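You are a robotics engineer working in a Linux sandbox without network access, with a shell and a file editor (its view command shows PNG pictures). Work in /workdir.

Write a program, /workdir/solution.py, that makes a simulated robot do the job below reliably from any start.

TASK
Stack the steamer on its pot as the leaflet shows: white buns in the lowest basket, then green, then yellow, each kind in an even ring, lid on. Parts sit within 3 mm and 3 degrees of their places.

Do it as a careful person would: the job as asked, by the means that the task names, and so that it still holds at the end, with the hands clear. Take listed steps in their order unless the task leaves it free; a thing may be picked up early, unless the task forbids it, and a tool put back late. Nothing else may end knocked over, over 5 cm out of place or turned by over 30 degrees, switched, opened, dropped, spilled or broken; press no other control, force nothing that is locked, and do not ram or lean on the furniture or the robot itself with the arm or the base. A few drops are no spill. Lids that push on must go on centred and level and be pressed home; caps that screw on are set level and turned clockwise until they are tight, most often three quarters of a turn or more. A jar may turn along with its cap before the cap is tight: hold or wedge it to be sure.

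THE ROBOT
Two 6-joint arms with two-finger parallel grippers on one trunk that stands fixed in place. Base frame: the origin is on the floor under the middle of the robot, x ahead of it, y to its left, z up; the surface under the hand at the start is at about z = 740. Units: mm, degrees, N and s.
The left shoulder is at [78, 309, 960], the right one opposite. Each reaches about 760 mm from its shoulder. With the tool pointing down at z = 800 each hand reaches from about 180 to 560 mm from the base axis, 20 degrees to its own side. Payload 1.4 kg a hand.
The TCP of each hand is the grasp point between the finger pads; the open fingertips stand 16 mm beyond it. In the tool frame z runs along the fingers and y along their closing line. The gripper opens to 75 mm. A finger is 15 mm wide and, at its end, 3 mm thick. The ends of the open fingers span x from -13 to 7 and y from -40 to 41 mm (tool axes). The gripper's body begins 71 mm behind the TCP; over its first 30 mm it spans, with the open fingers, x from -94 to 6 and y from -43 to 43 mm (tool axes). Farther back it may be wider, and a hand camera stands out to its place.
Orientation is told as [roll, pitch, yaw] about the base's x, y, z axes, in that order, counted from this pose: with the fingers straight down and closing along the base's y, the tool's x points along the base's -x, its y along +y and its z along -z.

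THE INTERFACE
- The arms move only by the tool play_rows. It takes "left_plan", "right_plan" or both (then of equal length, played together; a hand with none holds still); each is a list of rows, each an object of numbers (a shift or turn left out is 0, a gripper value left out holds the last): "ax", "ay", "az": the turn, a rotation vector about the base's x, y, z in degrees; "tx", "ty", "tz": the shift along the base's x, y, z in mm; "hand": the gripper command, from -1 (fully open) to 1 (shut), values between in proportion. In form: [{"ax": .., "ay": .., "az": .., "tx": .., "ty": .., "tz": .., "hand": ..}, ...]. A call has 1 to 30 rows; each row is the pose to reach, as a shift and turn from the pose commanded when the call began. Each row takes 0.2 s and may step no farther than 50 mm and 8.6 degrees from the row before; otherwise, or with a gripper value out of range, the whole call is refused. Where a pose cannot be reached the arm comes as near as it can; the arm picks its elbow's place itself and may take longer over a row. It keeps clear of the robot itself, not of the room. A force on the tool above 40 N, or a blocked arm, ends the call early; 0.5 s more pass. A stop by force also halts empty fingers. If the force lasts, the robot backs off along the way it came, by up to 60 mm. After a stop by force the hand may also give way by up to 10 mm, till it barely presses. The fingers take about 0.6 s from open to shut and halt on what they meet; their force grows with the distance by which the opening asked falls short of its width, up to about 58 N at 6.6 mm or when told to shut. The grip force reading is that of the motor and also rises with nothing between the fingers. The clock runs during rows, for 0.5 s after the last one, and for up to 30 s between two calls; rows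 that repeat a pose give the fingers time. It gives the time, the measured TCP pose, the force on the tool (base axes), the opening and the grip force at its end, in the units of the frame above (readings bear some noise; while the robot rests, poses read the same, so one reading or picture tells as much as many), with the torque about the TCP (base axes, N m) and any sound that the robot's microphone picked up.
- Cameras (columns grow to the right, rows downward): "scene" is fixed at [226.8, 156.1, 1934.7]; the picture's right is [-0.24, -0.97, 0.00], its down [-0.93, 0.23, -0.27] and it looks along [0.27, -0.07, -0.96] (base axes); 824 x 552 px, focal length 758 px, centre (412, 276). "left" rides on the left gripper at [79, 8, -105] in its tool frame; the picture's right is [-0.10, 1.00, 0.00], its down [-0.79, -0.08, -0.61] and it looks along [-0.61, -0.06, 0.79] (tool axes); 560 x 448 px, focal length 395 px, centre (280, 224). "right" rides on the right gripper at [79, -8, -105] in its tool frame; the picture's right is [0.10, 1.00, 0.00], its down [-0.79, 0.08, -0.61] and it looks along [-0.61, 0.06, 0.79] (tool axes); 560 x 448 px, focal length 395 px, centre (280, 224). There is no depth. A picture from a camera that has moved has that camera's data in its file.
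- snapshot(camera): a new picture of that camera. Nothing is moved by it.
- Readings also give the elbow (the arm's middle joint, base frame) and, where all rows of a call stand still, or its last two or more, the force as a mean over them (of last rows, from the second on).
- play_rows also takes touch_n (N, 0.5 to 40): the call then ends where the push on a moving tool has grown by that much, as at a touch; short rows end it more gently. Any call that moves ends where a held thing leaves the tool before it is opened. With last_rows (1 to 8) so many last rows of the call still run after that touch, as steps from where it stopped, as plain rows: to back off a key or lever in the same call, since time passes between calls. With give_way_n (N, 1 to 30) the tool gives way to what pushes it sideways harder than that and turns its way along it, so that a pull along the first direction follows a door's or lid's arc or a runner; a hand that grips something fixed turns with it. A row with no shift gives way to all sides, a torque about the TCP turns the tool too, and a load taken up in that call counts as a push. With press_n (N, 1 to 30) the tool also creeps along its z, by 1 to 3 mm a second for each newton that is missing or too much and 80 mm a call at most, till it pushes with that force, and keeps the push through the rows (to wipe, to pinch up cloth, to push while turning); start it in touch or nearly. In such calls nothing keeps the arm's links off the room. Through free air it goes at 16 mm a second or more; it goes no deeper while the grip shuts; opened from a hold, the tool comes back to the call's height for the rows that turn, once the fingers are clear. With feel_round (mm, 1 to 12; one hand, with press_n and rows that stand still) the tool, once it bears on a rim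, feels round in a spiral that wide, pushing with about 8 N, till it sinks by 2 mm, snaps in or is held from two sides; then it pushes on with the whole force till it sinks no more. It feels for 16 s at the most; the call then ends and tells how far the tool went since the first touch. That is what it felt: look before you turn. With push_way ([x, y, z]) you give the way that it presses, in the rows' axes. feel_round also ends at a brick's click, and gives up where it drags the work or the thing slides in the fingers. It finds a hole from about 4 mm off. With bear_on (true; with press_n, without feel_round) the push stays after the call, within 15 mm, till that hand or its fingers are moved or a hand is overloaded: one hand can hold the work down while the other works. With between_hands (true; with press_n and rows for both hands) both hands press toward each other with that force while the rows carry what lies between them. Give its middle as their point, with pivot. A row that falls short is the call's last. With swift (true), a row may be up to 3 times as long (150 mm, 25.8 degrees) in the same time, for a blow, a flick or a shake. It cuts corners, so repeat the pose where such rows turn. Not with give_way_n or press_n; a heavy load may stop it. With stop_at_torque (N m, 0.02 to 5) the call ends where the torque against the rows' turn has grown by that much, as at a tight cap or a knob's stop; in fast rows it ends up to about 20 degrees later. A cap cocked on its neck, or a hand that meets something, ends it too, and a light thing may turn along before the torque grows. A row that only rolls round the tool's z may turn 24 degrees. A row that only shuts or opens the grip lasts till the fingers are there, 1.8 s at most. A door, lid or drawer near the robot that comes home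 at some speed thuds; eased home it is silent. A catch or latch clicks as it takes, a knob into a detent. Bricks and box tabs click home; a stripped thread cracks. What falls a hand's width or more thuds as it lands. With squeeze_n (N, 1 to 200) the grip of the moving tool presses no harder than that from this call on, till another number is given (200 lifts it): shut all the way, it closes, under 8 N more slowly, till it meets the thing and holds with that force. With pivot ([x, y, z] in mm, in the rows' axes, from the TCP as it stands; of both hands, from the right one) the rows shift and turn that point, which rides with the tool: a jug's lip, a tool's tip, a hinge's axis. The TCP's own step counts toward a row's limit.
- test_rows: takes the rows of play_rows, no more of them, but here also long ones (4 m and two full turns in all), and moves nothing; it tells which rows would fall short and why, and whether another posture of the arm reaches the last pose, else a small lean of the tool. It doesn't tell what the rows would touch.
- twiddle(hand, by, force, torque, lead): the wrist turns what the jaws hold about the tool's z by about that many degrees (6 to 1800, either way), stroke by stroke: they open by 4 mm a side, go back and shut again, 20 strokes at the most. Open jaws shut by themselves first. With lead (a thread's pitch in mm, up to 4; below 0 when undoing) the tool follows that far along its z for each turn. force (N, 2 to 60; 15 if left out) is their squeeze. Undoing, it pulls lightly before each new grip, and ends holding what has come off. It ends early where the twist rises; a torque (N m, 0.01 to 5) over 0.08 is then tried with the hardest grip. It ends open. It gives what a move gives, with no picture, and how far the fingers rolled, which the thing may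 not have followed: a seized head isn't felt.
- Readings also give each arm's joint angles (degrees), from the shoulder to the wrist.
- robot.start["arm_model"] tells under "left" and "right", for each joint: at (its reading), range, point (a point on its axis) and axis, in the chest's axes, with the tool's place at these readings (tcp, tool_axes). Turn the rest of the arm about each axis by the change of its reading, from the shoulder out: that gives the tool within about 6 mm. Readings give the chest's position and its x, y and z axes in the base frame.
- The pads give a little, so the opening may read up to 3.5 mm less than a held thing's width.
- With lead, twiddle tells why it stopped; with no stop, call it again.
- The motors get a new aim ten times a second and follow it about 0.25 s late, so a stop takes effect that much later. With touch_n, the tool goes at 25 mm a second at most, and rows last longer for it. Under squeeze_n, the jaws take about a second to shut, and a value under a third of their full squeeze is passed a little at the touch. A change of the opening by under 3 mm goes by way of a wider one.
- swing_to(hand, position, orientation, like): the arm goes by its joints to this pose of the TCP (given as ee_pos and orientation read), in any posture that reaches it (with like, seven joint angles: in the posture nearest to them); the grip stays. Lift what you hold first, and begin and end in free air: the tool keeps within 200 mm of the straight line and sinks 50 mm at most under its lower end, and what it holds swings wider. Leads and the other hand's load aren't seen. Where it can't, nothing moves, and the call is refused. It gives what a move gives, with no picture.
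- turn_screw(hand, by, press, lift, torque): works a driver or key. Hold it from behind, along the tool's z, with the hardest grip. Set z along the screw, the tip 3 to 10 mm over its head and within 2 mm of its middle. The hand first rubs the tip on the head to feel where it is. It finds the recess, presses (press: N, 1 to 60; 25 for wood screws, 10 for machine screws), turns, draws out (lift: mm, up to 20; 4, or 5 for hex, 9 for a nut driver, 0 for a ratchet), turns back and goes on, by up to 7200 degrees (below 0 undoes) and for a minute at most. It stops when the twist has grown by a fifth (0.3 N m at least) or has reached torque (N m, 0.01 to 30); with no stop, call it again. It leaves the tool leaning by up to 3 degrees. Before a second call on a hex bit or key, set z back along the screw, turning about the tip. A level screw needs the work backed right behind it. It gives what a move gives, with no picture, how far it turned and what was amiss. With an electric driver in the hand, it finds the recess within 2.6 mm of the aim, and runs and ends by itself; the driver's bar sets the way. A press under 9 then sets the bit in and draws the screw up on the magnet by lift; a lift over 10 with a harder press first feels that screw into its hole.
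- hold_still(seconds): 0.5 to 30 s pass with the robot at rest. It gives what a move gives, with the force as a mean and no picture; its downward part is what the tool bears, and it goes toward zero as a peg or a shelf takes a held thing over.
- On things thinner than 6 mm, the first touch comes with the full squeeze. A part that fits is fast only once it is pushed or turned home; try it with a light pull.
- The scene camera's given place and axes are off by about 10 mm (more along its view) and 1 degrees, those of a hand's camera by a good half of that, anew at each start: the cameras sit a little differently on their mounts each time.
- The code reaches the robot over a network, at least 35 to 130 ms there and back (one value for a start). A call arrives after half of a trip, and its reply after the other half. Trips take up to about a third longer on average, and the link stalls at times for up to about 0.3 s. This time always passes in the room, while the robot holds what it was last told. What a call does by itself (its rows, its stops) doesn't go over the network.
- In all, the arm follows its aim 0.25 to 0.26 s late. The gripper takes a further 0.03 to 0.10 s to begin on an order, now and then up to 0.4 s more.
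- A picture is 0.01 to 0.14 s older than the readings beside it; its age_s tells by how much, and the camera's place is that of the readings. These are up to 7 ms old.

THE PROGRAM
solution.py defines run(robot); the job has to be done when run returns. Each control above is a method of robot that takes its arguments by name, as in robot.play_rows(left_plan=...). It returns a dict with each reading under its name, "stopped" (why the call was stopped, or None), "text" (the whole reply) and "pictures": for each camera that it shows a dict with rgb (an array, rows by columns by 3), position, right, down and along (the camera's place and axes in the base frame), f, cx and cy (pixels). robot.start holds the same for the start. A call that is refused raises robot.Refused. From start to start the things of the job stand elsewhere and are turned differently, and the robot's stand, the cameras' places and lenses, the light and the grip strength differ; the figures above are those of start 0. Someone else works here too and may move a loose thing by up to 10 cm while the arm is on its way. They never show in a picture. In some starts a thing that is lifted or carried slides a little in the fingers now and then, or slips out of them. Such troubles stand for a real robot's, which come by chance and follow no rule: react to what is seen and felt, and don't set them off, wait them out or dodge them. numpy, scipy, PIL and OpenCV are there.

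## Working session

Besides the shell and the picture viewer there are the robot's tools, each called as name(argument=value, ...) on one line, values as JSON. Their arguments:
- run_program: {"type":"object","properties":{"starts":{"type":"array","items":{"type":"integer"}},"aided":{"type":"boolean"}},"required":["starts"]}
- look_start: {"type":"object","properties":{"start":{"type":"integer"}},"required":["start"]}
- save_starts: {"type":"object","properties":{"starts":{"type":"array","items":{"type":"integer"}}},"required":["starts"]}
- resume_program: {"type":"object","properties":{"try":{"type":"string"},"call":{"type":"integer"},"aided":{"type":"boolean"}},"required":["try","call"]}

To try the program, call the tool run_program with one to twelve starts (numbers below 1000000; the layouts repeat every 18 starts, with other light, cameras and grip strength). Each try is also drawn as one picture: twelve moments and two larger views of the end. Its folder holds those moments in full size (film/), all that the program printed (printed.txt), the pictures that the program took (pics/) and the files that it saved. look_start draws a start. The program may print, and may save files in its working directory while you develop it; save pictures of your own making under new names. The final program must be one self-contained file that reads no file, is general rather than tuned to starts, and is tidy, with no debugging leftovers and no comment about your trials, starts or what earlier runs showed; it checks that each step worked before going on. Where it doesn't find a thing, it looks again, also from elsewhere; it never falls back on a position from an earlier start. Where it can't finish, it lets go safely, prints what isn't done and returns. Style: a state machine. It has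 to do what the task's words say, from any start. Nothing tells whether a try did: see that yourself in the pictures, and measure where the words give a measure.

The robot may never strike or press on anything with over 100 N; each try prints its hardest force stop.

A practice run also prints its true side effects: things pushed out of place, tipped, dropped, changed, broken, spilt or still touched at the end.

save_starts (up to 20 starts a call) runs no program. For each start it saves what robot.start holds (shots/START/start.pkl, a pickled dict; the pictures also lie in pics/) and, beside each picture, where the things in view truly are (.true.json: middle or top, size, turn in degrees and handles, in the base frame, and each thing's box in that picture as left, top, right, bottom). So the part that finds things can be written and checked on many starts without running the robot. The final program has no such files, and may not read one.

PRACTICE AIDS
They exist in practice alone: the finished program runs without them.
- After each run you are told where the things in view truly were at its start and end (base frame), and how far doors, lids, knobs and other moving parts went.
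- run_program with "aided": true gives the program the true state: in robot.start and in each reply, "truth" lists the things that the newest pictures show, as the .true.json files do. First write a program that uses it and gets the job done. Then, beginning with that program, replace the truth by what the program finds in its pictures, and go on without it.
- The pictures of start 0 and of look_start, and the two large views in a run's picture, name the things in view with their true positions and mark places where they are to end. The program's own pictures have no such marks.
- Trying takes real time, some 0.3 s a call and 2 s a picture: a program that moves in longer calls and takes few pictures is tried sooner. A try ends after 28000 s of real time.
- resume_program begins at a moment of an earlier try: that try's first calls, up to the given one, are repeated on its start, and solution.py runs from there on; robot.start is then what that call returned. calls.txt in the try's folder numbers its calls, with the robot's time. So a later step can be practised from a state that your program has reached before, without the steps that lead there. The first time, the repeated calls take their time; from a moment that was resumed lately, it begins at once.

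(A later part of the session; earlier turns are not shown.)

View /workdir/dev/m.png

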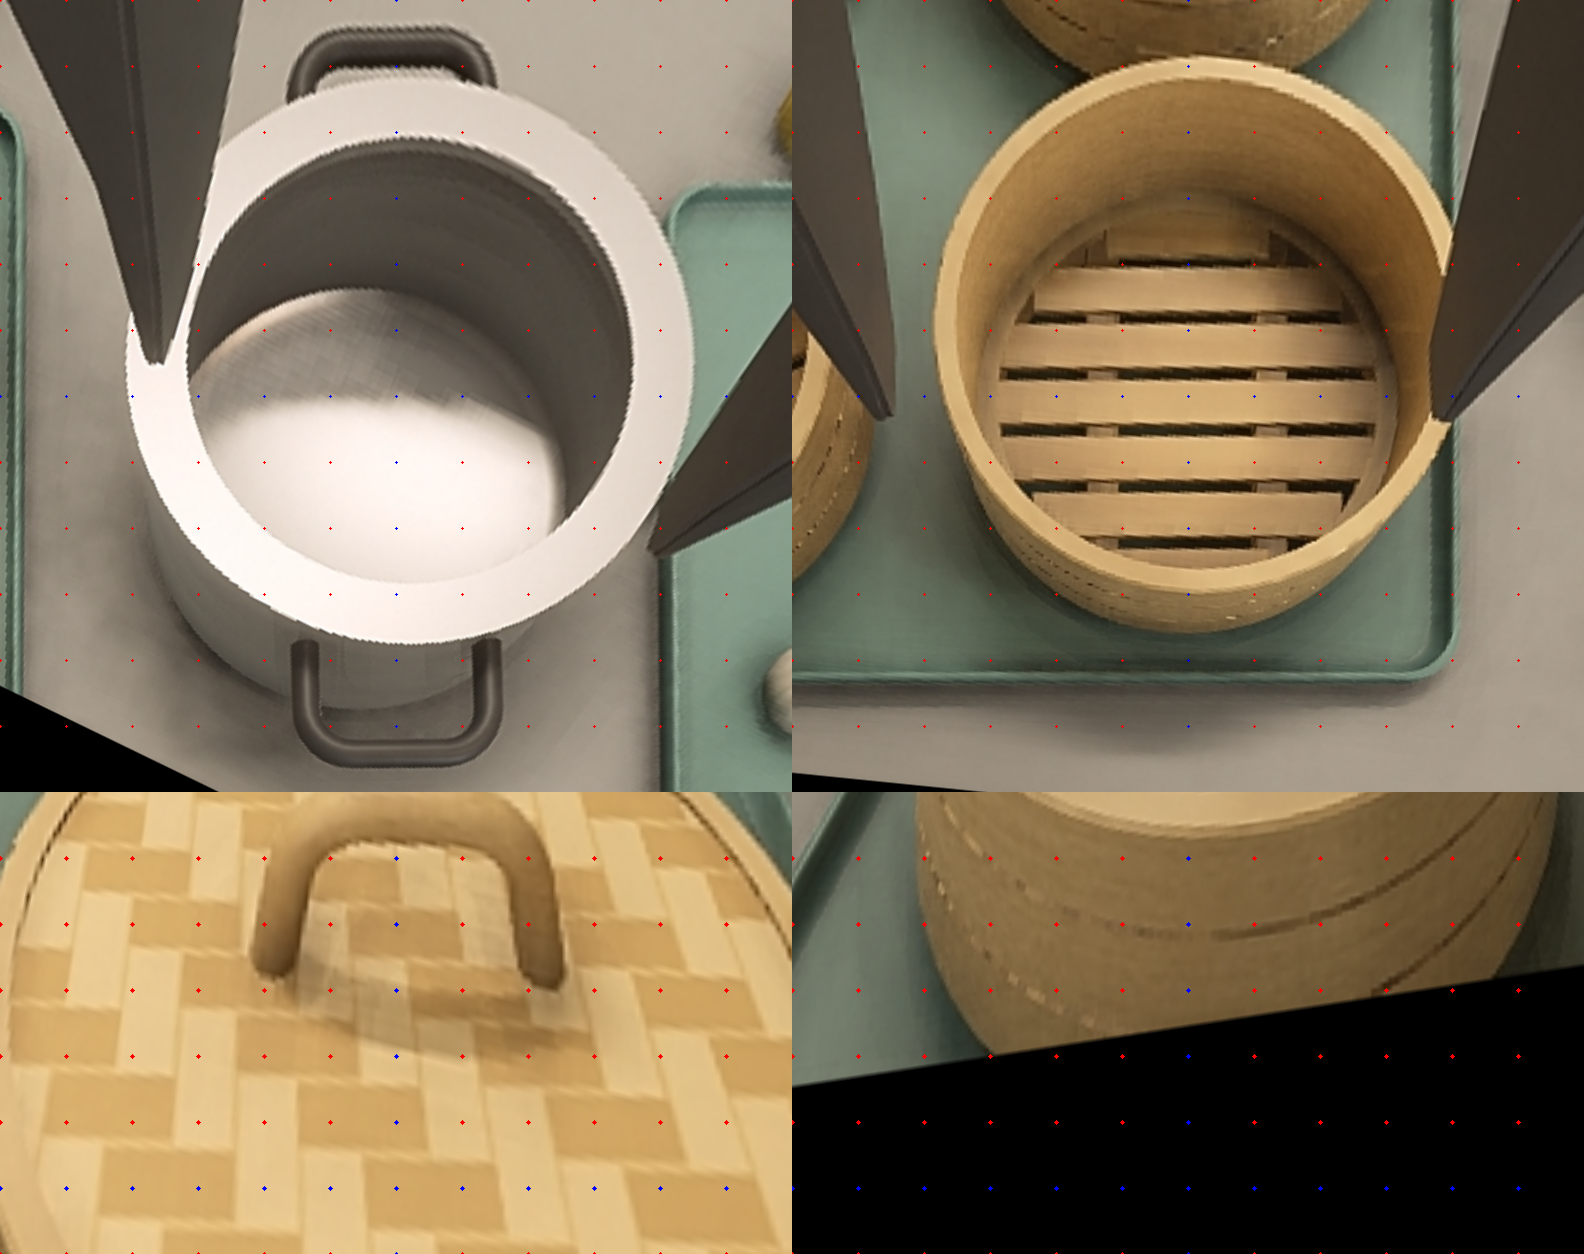

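```bash
cd /workdir; ls -la . dev dev/src runs; cat dev/src/a_head.py; cat dev/src/b_vision.py
```

```text
.:
total 36
drwxr-xr-x  7 agent agent 4096 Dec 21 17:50 .
drwxr-xr-x 22 root  root  4096 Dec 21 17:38 ..
drwxr-xr-x  3 agent agent 4096 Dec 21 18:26 dev
drwxr-xr-x  2 agent agent 4096 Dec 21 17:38 pics
drwxr-xr-x  9 agent agent 4096 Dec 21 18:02 runs
drwxr-xr-x 20 agent agent 4096 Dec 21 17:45 shots
-rw-r--r--  1 agent agent 5017 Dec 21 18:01 solution.py
drwxr-xr-x  3 agent agent 4096 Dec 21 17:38 start0

dev:
total 16232
drwxr-xr-x 3 agent agent    4096 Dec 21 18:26 .
drwxr-xr-x 7 agent agent    4096 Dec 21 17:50 ..
-rw-r--r-- 1 agent agent 3708867 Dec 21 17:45 all0.png
-rw-r--r-- 1 agent agent 3536611 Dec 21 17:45 all1.png
-rw-r--r-- 1 agent agent 3568104 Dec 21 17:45 all2.png
-rw-r--r-- 1 agent agent     427 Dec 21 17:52 cam.py
-rw-r--r-- 1 agent agent    1488 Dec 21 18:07 col.py
-rw-r--r-- 1 agent agent  883580 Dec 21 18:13 det.pkl
-rw-r--r-- 1 agent agent     996 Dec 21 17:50 e1.py
-rw-r--r-- 1 agent agent     851 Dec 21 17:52 e2.py
-rw-r--r-- 1 agent agent    1290 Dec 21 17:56 e3.py
-rw-r--r-- 1 agent agent    1383 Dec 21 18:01 e4.py
-rw-r--r-- 1 agent agent    2551 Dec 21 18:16 emod.py
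-rw-r--r-- 1 agent agent    1393 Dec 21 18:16 emod2.py
-rw-r--r-- 1 agent agent    1118 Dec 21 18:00 fing.py
-rw-r--r-- 1 agent agent    2862 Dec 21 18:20 fing2.py
-rw-r--r-- 1 agent agent    2142 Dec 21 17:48 kin.py
-rw-r--r-- 1 agent agent 1383495 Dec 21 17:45 leaf0.png
-rw-r--r-- 1 agent agent 1647259 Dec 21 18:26 m.png
-rw-r--r-- 1 agent agent    2653 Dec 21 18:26 meas.py
-rw-r--r-- 1 agent agent     692 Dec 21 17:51 mont.py
-rw-r--r-- 1 agent agent  348697 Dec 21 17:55 p2.png
-rw-r--r-- 1 agent agent  368650 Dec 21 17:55 p3.png
-rw-r--r-- 1 agent agent  370433 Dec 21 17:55 p5.png
-rw-r--r-- 1 agent agent  449690 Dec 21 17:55 p7.png
-rw-r--r-- 1 agent agent  245919 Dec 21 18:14 pnp.pkl
-rw-r--r-- 1 agent agent    2311 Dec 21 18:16 pnp.py
-rw-r--r-- 1 agent agent    1586 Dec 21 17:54 rect.py
drwxr-xr-x 2 agent agent    4096 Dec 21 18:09 src
-rw-r--r-- 1 agent agent    2623 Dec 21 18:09 t1.py
-rw-r--r-- 1 agent agent    2381 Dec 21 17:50 xlib.py

dev/src:
total 28
drwxr-xr-x 2 agent agent  4096 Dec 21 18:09 .
drwxr-xr-x 3 agent agent  4096 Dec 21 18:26 ..
-rw-r--r-- 1 agent agent  1942 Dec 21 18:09 a_head.py
-rw-r--r-- 1 agent agent 15493 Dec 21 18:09 b_vision.py

runs:
total 36
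drwxr-xr-x 9 agent agent 4096 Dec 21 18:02 .
drwxr-xr-x 7 agent agent 4096 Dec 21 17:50 ..
drwxr-xr-x 3 agent agent 4096 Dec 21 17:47 002_start6
drwxr-xr-x 4 agent agent 4096 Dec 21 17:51 003_start0
drwxr-xr-x 4 agent agent 4096 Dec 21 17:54 004_start8
drwxr-xr-x 4 agent agent 4096 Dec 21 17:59 005_start0
drwxr-xr-x 4 agent agent 4096 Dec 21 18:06 006_start0
drwxr-xr-x 4 agent agent 4096 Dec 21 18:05 006_start11
drwxr-xr-x 4 agent agent 4096 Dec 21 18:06 006_start4
"""Stacks a bamboo steamer on its pot and fills it as its leaflet shows.

The arms' readings are some degrees off, so every picture of a known part
refines a model of each arm's error, and every grasp and set-down is aimed
from a picture taken just before it. Units: mm, degrees, N.
"""
import cv2
import numpy as np
from scipy.spatial.transform import Rotation

UP = np.array([0.0, 0.0, 1.0])
TOOL_DOWN = np.diag([-1.0, 1.0, -1.0])
HANDS = ("left", "right")

# The parts. Outlines are (radius, height) pairs.
TABLE_Z = 740.0
TRAY_FLOOR = 4.0
POT_HEIGHT, POT_RIM = 75.0, (63.5, 81.0)
BASKET_HEIGHT, BASKET_RIM = 54.0, (64.0, 70.0)
BUN_OUTLINE = np.array([(11, 0), (13.6, 1.5), (15.4, 4), (16.4, 7), (16.6, 10), (15.9, 13.5),
                        (14.3, 17), (11.8, 20.5), (8.5, 23.7), (3.3, 28.5)], float)
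DUMPLING_OUTLINE = np.array([(13, 0), (14.5, 2), (15.3, 7), (15.3, 25), (3, 30)], float)
OUTLINES = {"white": BUN_OUTLINE, "green": BUN_OUTLINE, "yellow": DUMPLING_OUTLINE}
BUN_MIDDLE = 13.0


# ---------------------------------------------------------------- geometry

def turn(rotvec):
    """Matrix of a rotation vector in degrees."""
    return Rotation.from_rotvec(rotvec, degrees=True).as_matrix()


def rotvec_of(matrix):
    return Rotation.from_matrix(matrix).as_rotvec(degrees=True)


def tool_axes(yaw, lean, roll=0.0):
    """Tool orientation whose fingers lean from the vertical toward the heading yaw."""
    return turn([0, 0, yaw]) @ turn([0, -lean, 0]) @ turn([roll, 0, 0]) @ TOOL_DOWN


def unit(v):
    return v / np.linalg.norm(v, axis=-1, keepdims=True)


def heading(degrees):
    a = np.radians(degrees)
    return np.stack([np.cos(a), np.sin(a), np.zeros_like(a)], -1)


def bearing(v):
    return float(np.degrees(np.arctan2(v[1], v[0])))


def wrap(angle, period=360.0):
    return (angle + period / 2) % period - period / 2


def ramp(x, low, high):
    return np.clip((x - low) / (high - low), 0.0, 1.0)


# ---------------------------------------------------------------- pictures

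def log_colours(rgb):
    """Brightness, red over green and green over blue, as logarithms."""
    log = np.log(cv2.GaussianBlur(rgb, (0, 0), 0.9) + 8.0)
    return np.dstack([log[..., 1], log[..., 0] - log[..., 1], log[..., 1] - log[..., 2]])


def table_grey(colours):
    """The commonest light neutral colour, which is the table's."""
    light, red, yellow = colours[::3, ::3].reshape(-1, 3).T
    neutral = (light > 4.45) & (abs(red) < 0.2) & (abs(yellow) < 0.2) & (red - yellow > -0.12)
    if neutral.sum() < 300:
        return np.array([5.0, 0.0, 0.05], np.float32)
    return np.median(np.c_[light, red, yellow][neutral], axis=0)


class View:
    """One picture with the pose of its camera."""

    def __init__(self, picture, grey=None):
        self.rgb = np.asarray(picture["rgb"], np.float32)
        self.f = picture["f"]
        self.centre = np.array([picture["cx"], picture["cy"]]) - 0.5
        self.position = np.array(picture["position"], float)
        axes = np.c_[picture["right"], picture["down"], picture["along"]]
        self.axes = Rotation.from_matrix(axes).as_matrix()
        colours = log_colours(self.rgb)
        self.grey = table_grey(colours) if grey is None else grey
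        self.colours = colours - self.grey
        self.free = np.ones(self.rgb.shape[:2], np.float32)
        self._likeness = {}

    def project(self, points):
        local = (points - self.position) @ self.axes
        return local[..., :2] / np.maximum(local[..., 2:], 1.0) * self.f + self.centre

    def rays(self, pixels):
        flat = (pixels - self.centre) / self.f
        return unit(np.concatenate([flat, np.ones_like(flat[..., :1])], -1) @ self.axes.T)

    def on_plane(self, pixels, z):
        rays = self.rays(pixels)
        return self.position + rays * (z - self.position[2]) / np.minimum(rays[..., 2:], -1e-3)

    @staticmethod
    def sample(image, pixels):
        pixels = np.atleast_2d(pixels).astype(np.float32)
        grid = pixels.reshape(pixels.shape[0], -1, 2)
        values = cv2.remap(image, grid[..., 0], grid[..., 1], cv2.INTER_LINEAR)
        return values.reshape(pixels.shape[:-1] + image.shape[2:])

    def sees(self, points):
        """Which points fall on a part of the picture that the hand does not hide."""
        return self.sample(self.free, self.project(points)) > 0.99

    def likeness(self, kind):
        """How much each pixel looks like this kind of thing, from 0 to 1."""
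        if kind not in self._likeness:
            light, red, yellow = np.moveaxis(self.colours, -1, 0)
            if kind == "green":
                like = np.minimum(ramp(yellow, 0.15, 0.38), ramp(-red, 0.02, 0.14))
            elif kind == "yellow":
                off_bamboo = yellow - 1.9 * red
                dough = ramp(off_bamboo, 0.08, 0.26) * ramp(red, -0.06, 0.0) * ramp(yellow, 0.2, 0.34)
                like = np.maximum(dough, ramp(-off_bamboo, 0.08, 0.18) * ramp(red, 0.14, 0.22))
            elif kind == "white":
                neutral = ramp(red, -0.16, -0.04) * ramp(-red - yellow, -0.42, -0.24) * ramp(light, -1.0, -0.6)
                like = neutral * (0.3 + 0.7 * ramp(red + yellow + 0.12 * light, -0.04, 0.14))
            else:
                like = ramp(red, 0.04, 0.11) * ramp(yellow - red, 0.0, 0.08)
            self._likeness[kind] = like.astype(np.float32)
        return self._likeness[kind]


STEP = 0.5


def scan_lines(pixels, normals, reach):
    offsets = np.arange(-round(reach / STEP), round(reach / STEP) + 1) * STEP
    return offsets, pixels[:, None] + offsets[None, :, None] * normals[:, None]


def slope(profiles, sigma=1.0):
    """Smoothed derivative of sampled lines, per pixel."""
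    x = np.arange(-6, 7) * STEP
    kernel = x * np.exp(-x * x / (2 * sigma * sigma))
    kernel /= (kernel * x).sum()
    return cv2.filter2D(profiles, -1, kernel[None].astype(np.float32), borderType=cv2.BORDER_REPLICATE)


def strongest(offsets, response, reach):
    """Offset and height of the best peak on each line; nearer peaks are preferred."""
    weighted = response * np.exp(-0.5 * (offsets / reach) ** 2) * (abs(offsets) <= reach)
    peak = (response[:, 1:-1] >= response[:, :-2]) & (response[:, 1:-1] >= response[:, 2:])
    index = np.argmax(weighted[:, 1:-1] * peak, axis=1) + 1
    rows = np.arange(len(response))
    before, at, after = (response[rows, index + k] for k in (-1, 0, 1))
    shift = np.clip(0.5 * (before - after) / np.minimum(before - 2 * at + after, -1e-9), -1, 1)
    found = peak[rows, index - 1] & (abs(offsets[index]) <= reach)
    return offsets[index] + shift * STEP, at * found


def colour_edge(view, pixels, normals, reach, polarity=0):
    """The strongest colour step along each normal; polarity 1 wants it to get brighter."""
    offsets, lines = scan_lines(pixels, normals, reach + 3)
    rgb = view.sample(view.rgb, lines)
    change = slope(rgb, 0.9)
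    size = np.linalg.norm(change, axis=2) / (np.linalg.norm(rgb, axis=2).mean(1, keepdims=True) + 40)
    size = size * (np.reshape(polarity, (-1, 1)) * change.sum(2) >= 0)
    found, strength = strongest(offsets, size, reach)
    clear = view.sample(view.free, pixels + found[:, None] * normals) > 0.99
    return found, ramp(strength, 0.004, 0.02) * clear


class Fit:
    """Where a round part stands in a picture, and how well its edges were found."""

    def __init__(self, origin, axis):
        self.origin = np.array(origin, float)
        self.axis = np.array(axis, float)
        self.information = np.zeros((6, 6))
        self.support = 0.0
        self.seen = 0.0


def fit_edges(view, fit, contour, search, reaches, shift_sd, tilt_sd):
    """Moves a fit till its contour lies on the edges that search finds near it."""
    start, prior = fit.origin.copy(), 1 / np.r_[np.broadcast_to(shift_sd, 3), [np.radians(tilt_sd)] * 3] ** 2
    tilted = np.zeros(3)
    for reach in reaches:
        points, outward = contour(fit)
        pixels = view.project(points)
        local = (points - view.position) @ view.axes
        normals = unit((outward @ view.axes)[:, :2])
        pull = np.c_[normals, -(normals * local[:, :2]).sum(1) / local[:, 2]] * view.f / local[:, 2:]
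        pull = pull @ view.axes.T
        jacobian = np.c_[pull, np.cross(points - fit.origin, pull)]
        offsets, quality = search(pixels, normals, reach)
        state = np.r_[fit.origin - start, tilted]
        step = np.zeros(6)
        for scale in np.geomspace(max(reach / 2, 1.0), max(reach / 5, 0.7), 4):
            weight = quality / (1 + ((offsets - jacobian @ step) / scale) ** 2) ** 2
            information = jacobian.T @ (jacobian * weight[:, None]) / (4 * scale ** 2)
            gradient = jacobian.T @ (weight * offsets) / (4 * scale ** 2) - prior * state
            step = np.linalg.solve(information + np.diag(prior), gradient)
        fit.origin = fit.origin + step[:3]
        fit.axis = turn(np.degrees(step[3:])) @ fit.axis
        tilted += step[3:]
    visible = view.sample(view.free, pixels) > 0.99
    agree = quality * (abs(offsets - jacobian @ step) < 1.3)
    fit.information, fit.seen = information, visible.mean()
    fit.support = agree.sum() / max(visible.sum(), 1)
    return fit


# ---------------------------------------------------------------- buns

def bun_contour(view, kind, fit, count=56):
    """Points on a bun's outline as the camera sees it, with their outward normals."""
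    outline = OUTLINES[kind]
    sight = fit.origin - view.position
    distance = np.linalg.norm(sight)
    sight = sight / distance
    across = unit(np.cross(sight, view.axes[:, 1]))
    angles = np.linspace(0, 2 * np.pi, count, endpoint=False)[:, None]
    outward = unit(np.cos(angles) * across + np.sin(angles) * np.cross(sight, across) - sight * 16 / distance)
    up = outward @ fit.axis
    radial = unit(outward - up[:, None] * fit.axis + 1e-9)
    extent = np.outer((outward * radial).sum(1), outline[:, 0]) + np.outer(up, outline[:, 1])
    radius, height = outline[np.argmax(extent, axis=1)].T
    return fit.origin + radial * radius[:, None] + np.outer(height - BUN_MIDDLE, fit.axis), outward


def fit_bun(view, kind, middle, axis=UP, shift_sd=25.0, tilt_sd=0.01, reaches=None):
    like = view.likeness(kind)

    def search(pixels, normals, reach):
        offsets, lines = scan_lines(pixels, normals, reach + 3)
        found, strength = strongest(offsets, -slope(view.sample(like, lines), 1.4), reach)
        edge = pixels + found[:, None] * normals
        quality = ramp(strength, 0.012, 0.04) * (view.sample(view.free, edge) > 0.99)
        if reach > 3:
            return found, quality
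        finer, sharp = colour_edge(view, edge, normals, 1.5)
        return found + finer * (sharp > 0.5), quality

    size = 17 * view.f / np.linalg.norm(middle - view.position)
    reaches = reaches or (max(0.4 * size, 5), max(0.25 * size, 4), max(0.12 * size, 3.5), 3, 3)
    return fit_edges(view, Fit(middle, axis), lambda fit: bun_contour(view, kind, fit), search,
                     reaches, shift_sd, tilt_sd)


def bun_spots(view, kind, z, stride=3):
    """Bun-sized blobs of a kind's colour whose middles would lie at height z, best first."""
    rows, columns = view.free.shape
    pixels = np.stack(np.meshgrid(np.arange(0, columns, stride), np.arange(0, rows, stride)), -1).astype(float)
    points = view.on_plane(pixels, z)
    depth = (points - view.position) @ view.axes[:, 2]
    size = np.clip(17 * view.f / np.maximum(depth, 1), 4, 90)
    sums = cv2.integral(np.dstack([view.likeness(kind) * view.free, view.free]))

    def mean(offset, half):
        low, high = (np.clip(np.rint(pixels + (offset + side * half) * size[..., None] + 0.5).astype(int),
                             0, [columns, rows]) for side in (-1, 1))
        total = (sums[high[..., 1], high[..., 0]] + sums[low[..., 1], low[..., 0]]
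                 - sums[low[..., 1], high[..., 0]] - sums[high[..., 1], low[..., 0]])
        return total[..., 0] / np.maximum(total[..., 1], 1e-3), total[..., 1] / (2 * half * size) ** 2

    inside, shown = mean(np.zeros(2), 0.62)
    around = np.sort([mean(1.45 * way[:2], 0.2)[0] for way in heading(np.arange(0, 360, 30.0))], axis=0)
    score = (inside - 0.5 * around[8] - 0.5 * around.mean(0)) * ramp(shown, 0.4, 0.9)
    score = (score * (inside > 0.45) * (size > 4.5)).astype(np.float32)
    spots = []
    while len(spots) < 10 and score.max() > 0.09:
        at = np.unravel_index(np.argmax(score), score.shape)
        spots.append(points[at])
        score[np.linalg.norm(pixels - pixels[at], axis=-1) < 1.3 * size[at]] = 0
    return spots


def has_colour(view, kind, fit):
    """Whether the inside of a fitted outline has the kind's colours."""
    edge = view.project(bun_contour(view, kind, fit, 24)[0])
    middle = edge.mean(0)
    pixels = np.concatenate([middle + share * (edge - middle) for share in (0.25, 0.45, 0.65, 0.8)])
    pixels = pixels[view.sample(view.free, pixels) > 0.99]
    if len(pixels) < 20:
        return False
    light, red, yellow = view.sample(view.colours, pixels).T
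    like = view.sample(view.likeness(kind), pixels)
    if kind == "white":
        return np.median(like) > 0.55 and np.percentile(light, 80) > -0.1
    if kind == "yellow":
        return like.mean() > 0.55 and (yellow - 1.9 * red > 0.15).mean() > 0.1
    return like.mean() > 0.7


def find_buns(view, kind, z, wanted=lambda point: True, slack=0.2):
    """Fits of all buns of a kind that stand about height z."""
    fits = []
    for spot in filter(wanted, bun_spots(view, kind, z + BUN_MIDDLE)):
        fit = fit_bun(view, kind, spot)
        nearness = np.linalg.norm(fit.origin - view.position) / np.linalg.norm(spot - view.position)
        if (fit.seen > 0.55 and fit.support > 0.55 and abs(nearness - 1) < slack and has_colour(view, kind, fit)
                and all(np.linalg.norm(fit.origin - other.origin) > 20 for other in fits)):
            fits.append(fit)
    return fits


# ---------------------------------------------------------------- rims

def circle(view, fit, radius, height=0.0, count=72):
    """Points on a circle about a fit's axis, with the normals of its picture."""
    first = unit(np.cross(fit.axis, [0.3, 1.0, 0.0]))
    angles = np.linspace(0, 2 * np.pi, count, endpoint=False)[:, None]
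    radial = np.cos(angles) * first + np.sin(angles) * np.cross(fit.axis, first)
    points = fit.origin + radius * radial + height * fit.axis
    outward = unit(np.cross(np.cross(fit.axis, radial), points - view.position))
    return points, outward * np.sign(((points - fit.origin - height * fit.axis) * outward).sum(1, keepdims=True))


def fit_rim(view, radii, middle, axis=UP, reach=10.0, shift_sd=20.0, tilt_sd=4.0):
    """Fits a flat light ring: roughly by both its edges at once, then by each of them."""
    fit = Fit(middle, axis)
    light = np.ascontiguousarray(view.colours[..., 0])

    def band(pixels, normals, reach):
        width = ((view.project(circle(view, fit, radii[1])[0]) - pixels) * normals).sum(1)
        offsets, lines = scan_lines(pixels, normals, reach + 3)
        beyond = lines + (width[:, None] * normals)[:, None]
        rise = np.tanh(slope(view.sample(light, lines), 1.2) / 0.06)
        fall = np.tanh(np.linalg.norm(slope(view.sample(view.colours, beyond), 1.2), axis=2) / 0.06)
        found, strength = strongest(offsets, (rise + 0.6 * fall) * view.sample(view.free, lines), reach)
        return found, ramp(strength, 0.4, 1.1)

    def both(fit):
        return [np.concatenate(pair) for pair in zip(*(circle(view, fit, radius) for radius in radii))]

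    def edges(pixels, normals, reach):
        return colour_edge(view, pixels, normals, reach, np.arange(len(pixels)) < len(pixels) // 2)

    fit_edges(view, fit, lambda fit: circle(view, fit, radii[0]), band,
              (reach, reach, max(reach / 2, 4), 4), shift_sd, tilt_sd)
    return fit_edges(view, fit, both, edges, (2.5, 2, 2), shift_sd, tilt_sd)


def rim_spots(view, radii, z, around, span, count, cell=2.5):
    """Places within span of a point where such a ring may lie at height z, best first."""
    steps = np.arange(-span - 95, span + 95, cell)
    points = np.stack(np.broadcast_arrays(around[0] + steps[None], around[1] + steps[:, None], z), -1)
    pixels = view.project(points)
    light = cv2.GaussianBlur(view.sample(np.ascontiguousarray(view.colours[..., 0]), pixels), (0, 0), 0.7)
    free = cv2.erode(view.sample(view.free, pixels), np.ones((5, 5)))
    slopes = np.stack(np.gradient(light)[::-1])
    slopes *= free / (np.hypot(*slopes) + 0.04)
    grid = np.stack(np.meshgrid(*[np.arange(-38, 39) * cell] * 2))
    radius = np.hypot(*grid) + 1e-6
    score = np.zeros_like(light)
    for scale in (0.9, 0.95, 1.0, 1.05, 1.1):
        ring = sum(sign * np.exp(-0.5 * ((radius - r * scale) / 2.0) ** 2) for sign, r in zip((1, -0.7), radii))
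        kernel = (grid / radius * ring / abs(ring).sum()).astype(np.float32)
        score = np.maximum(score, sum(cv2.filter2D(slopes[k], -1, kernel[k], borderType=cv2.BORDER_CONSTANT)
                                      for k in (0, 1)))
    score[np.linalg.norm(points[..., :2] - around[:2], axis=-1) > span] = 0
    spots = []
    while len(spots) < count and score.max() > 0.06:
        at = np.unravel_index(np.argmax(score), score.shape)
        spots.append(points[at])
        score[np.linalg.norm(points - points[at], axis=-1) < 14] = 0
    return spots
```

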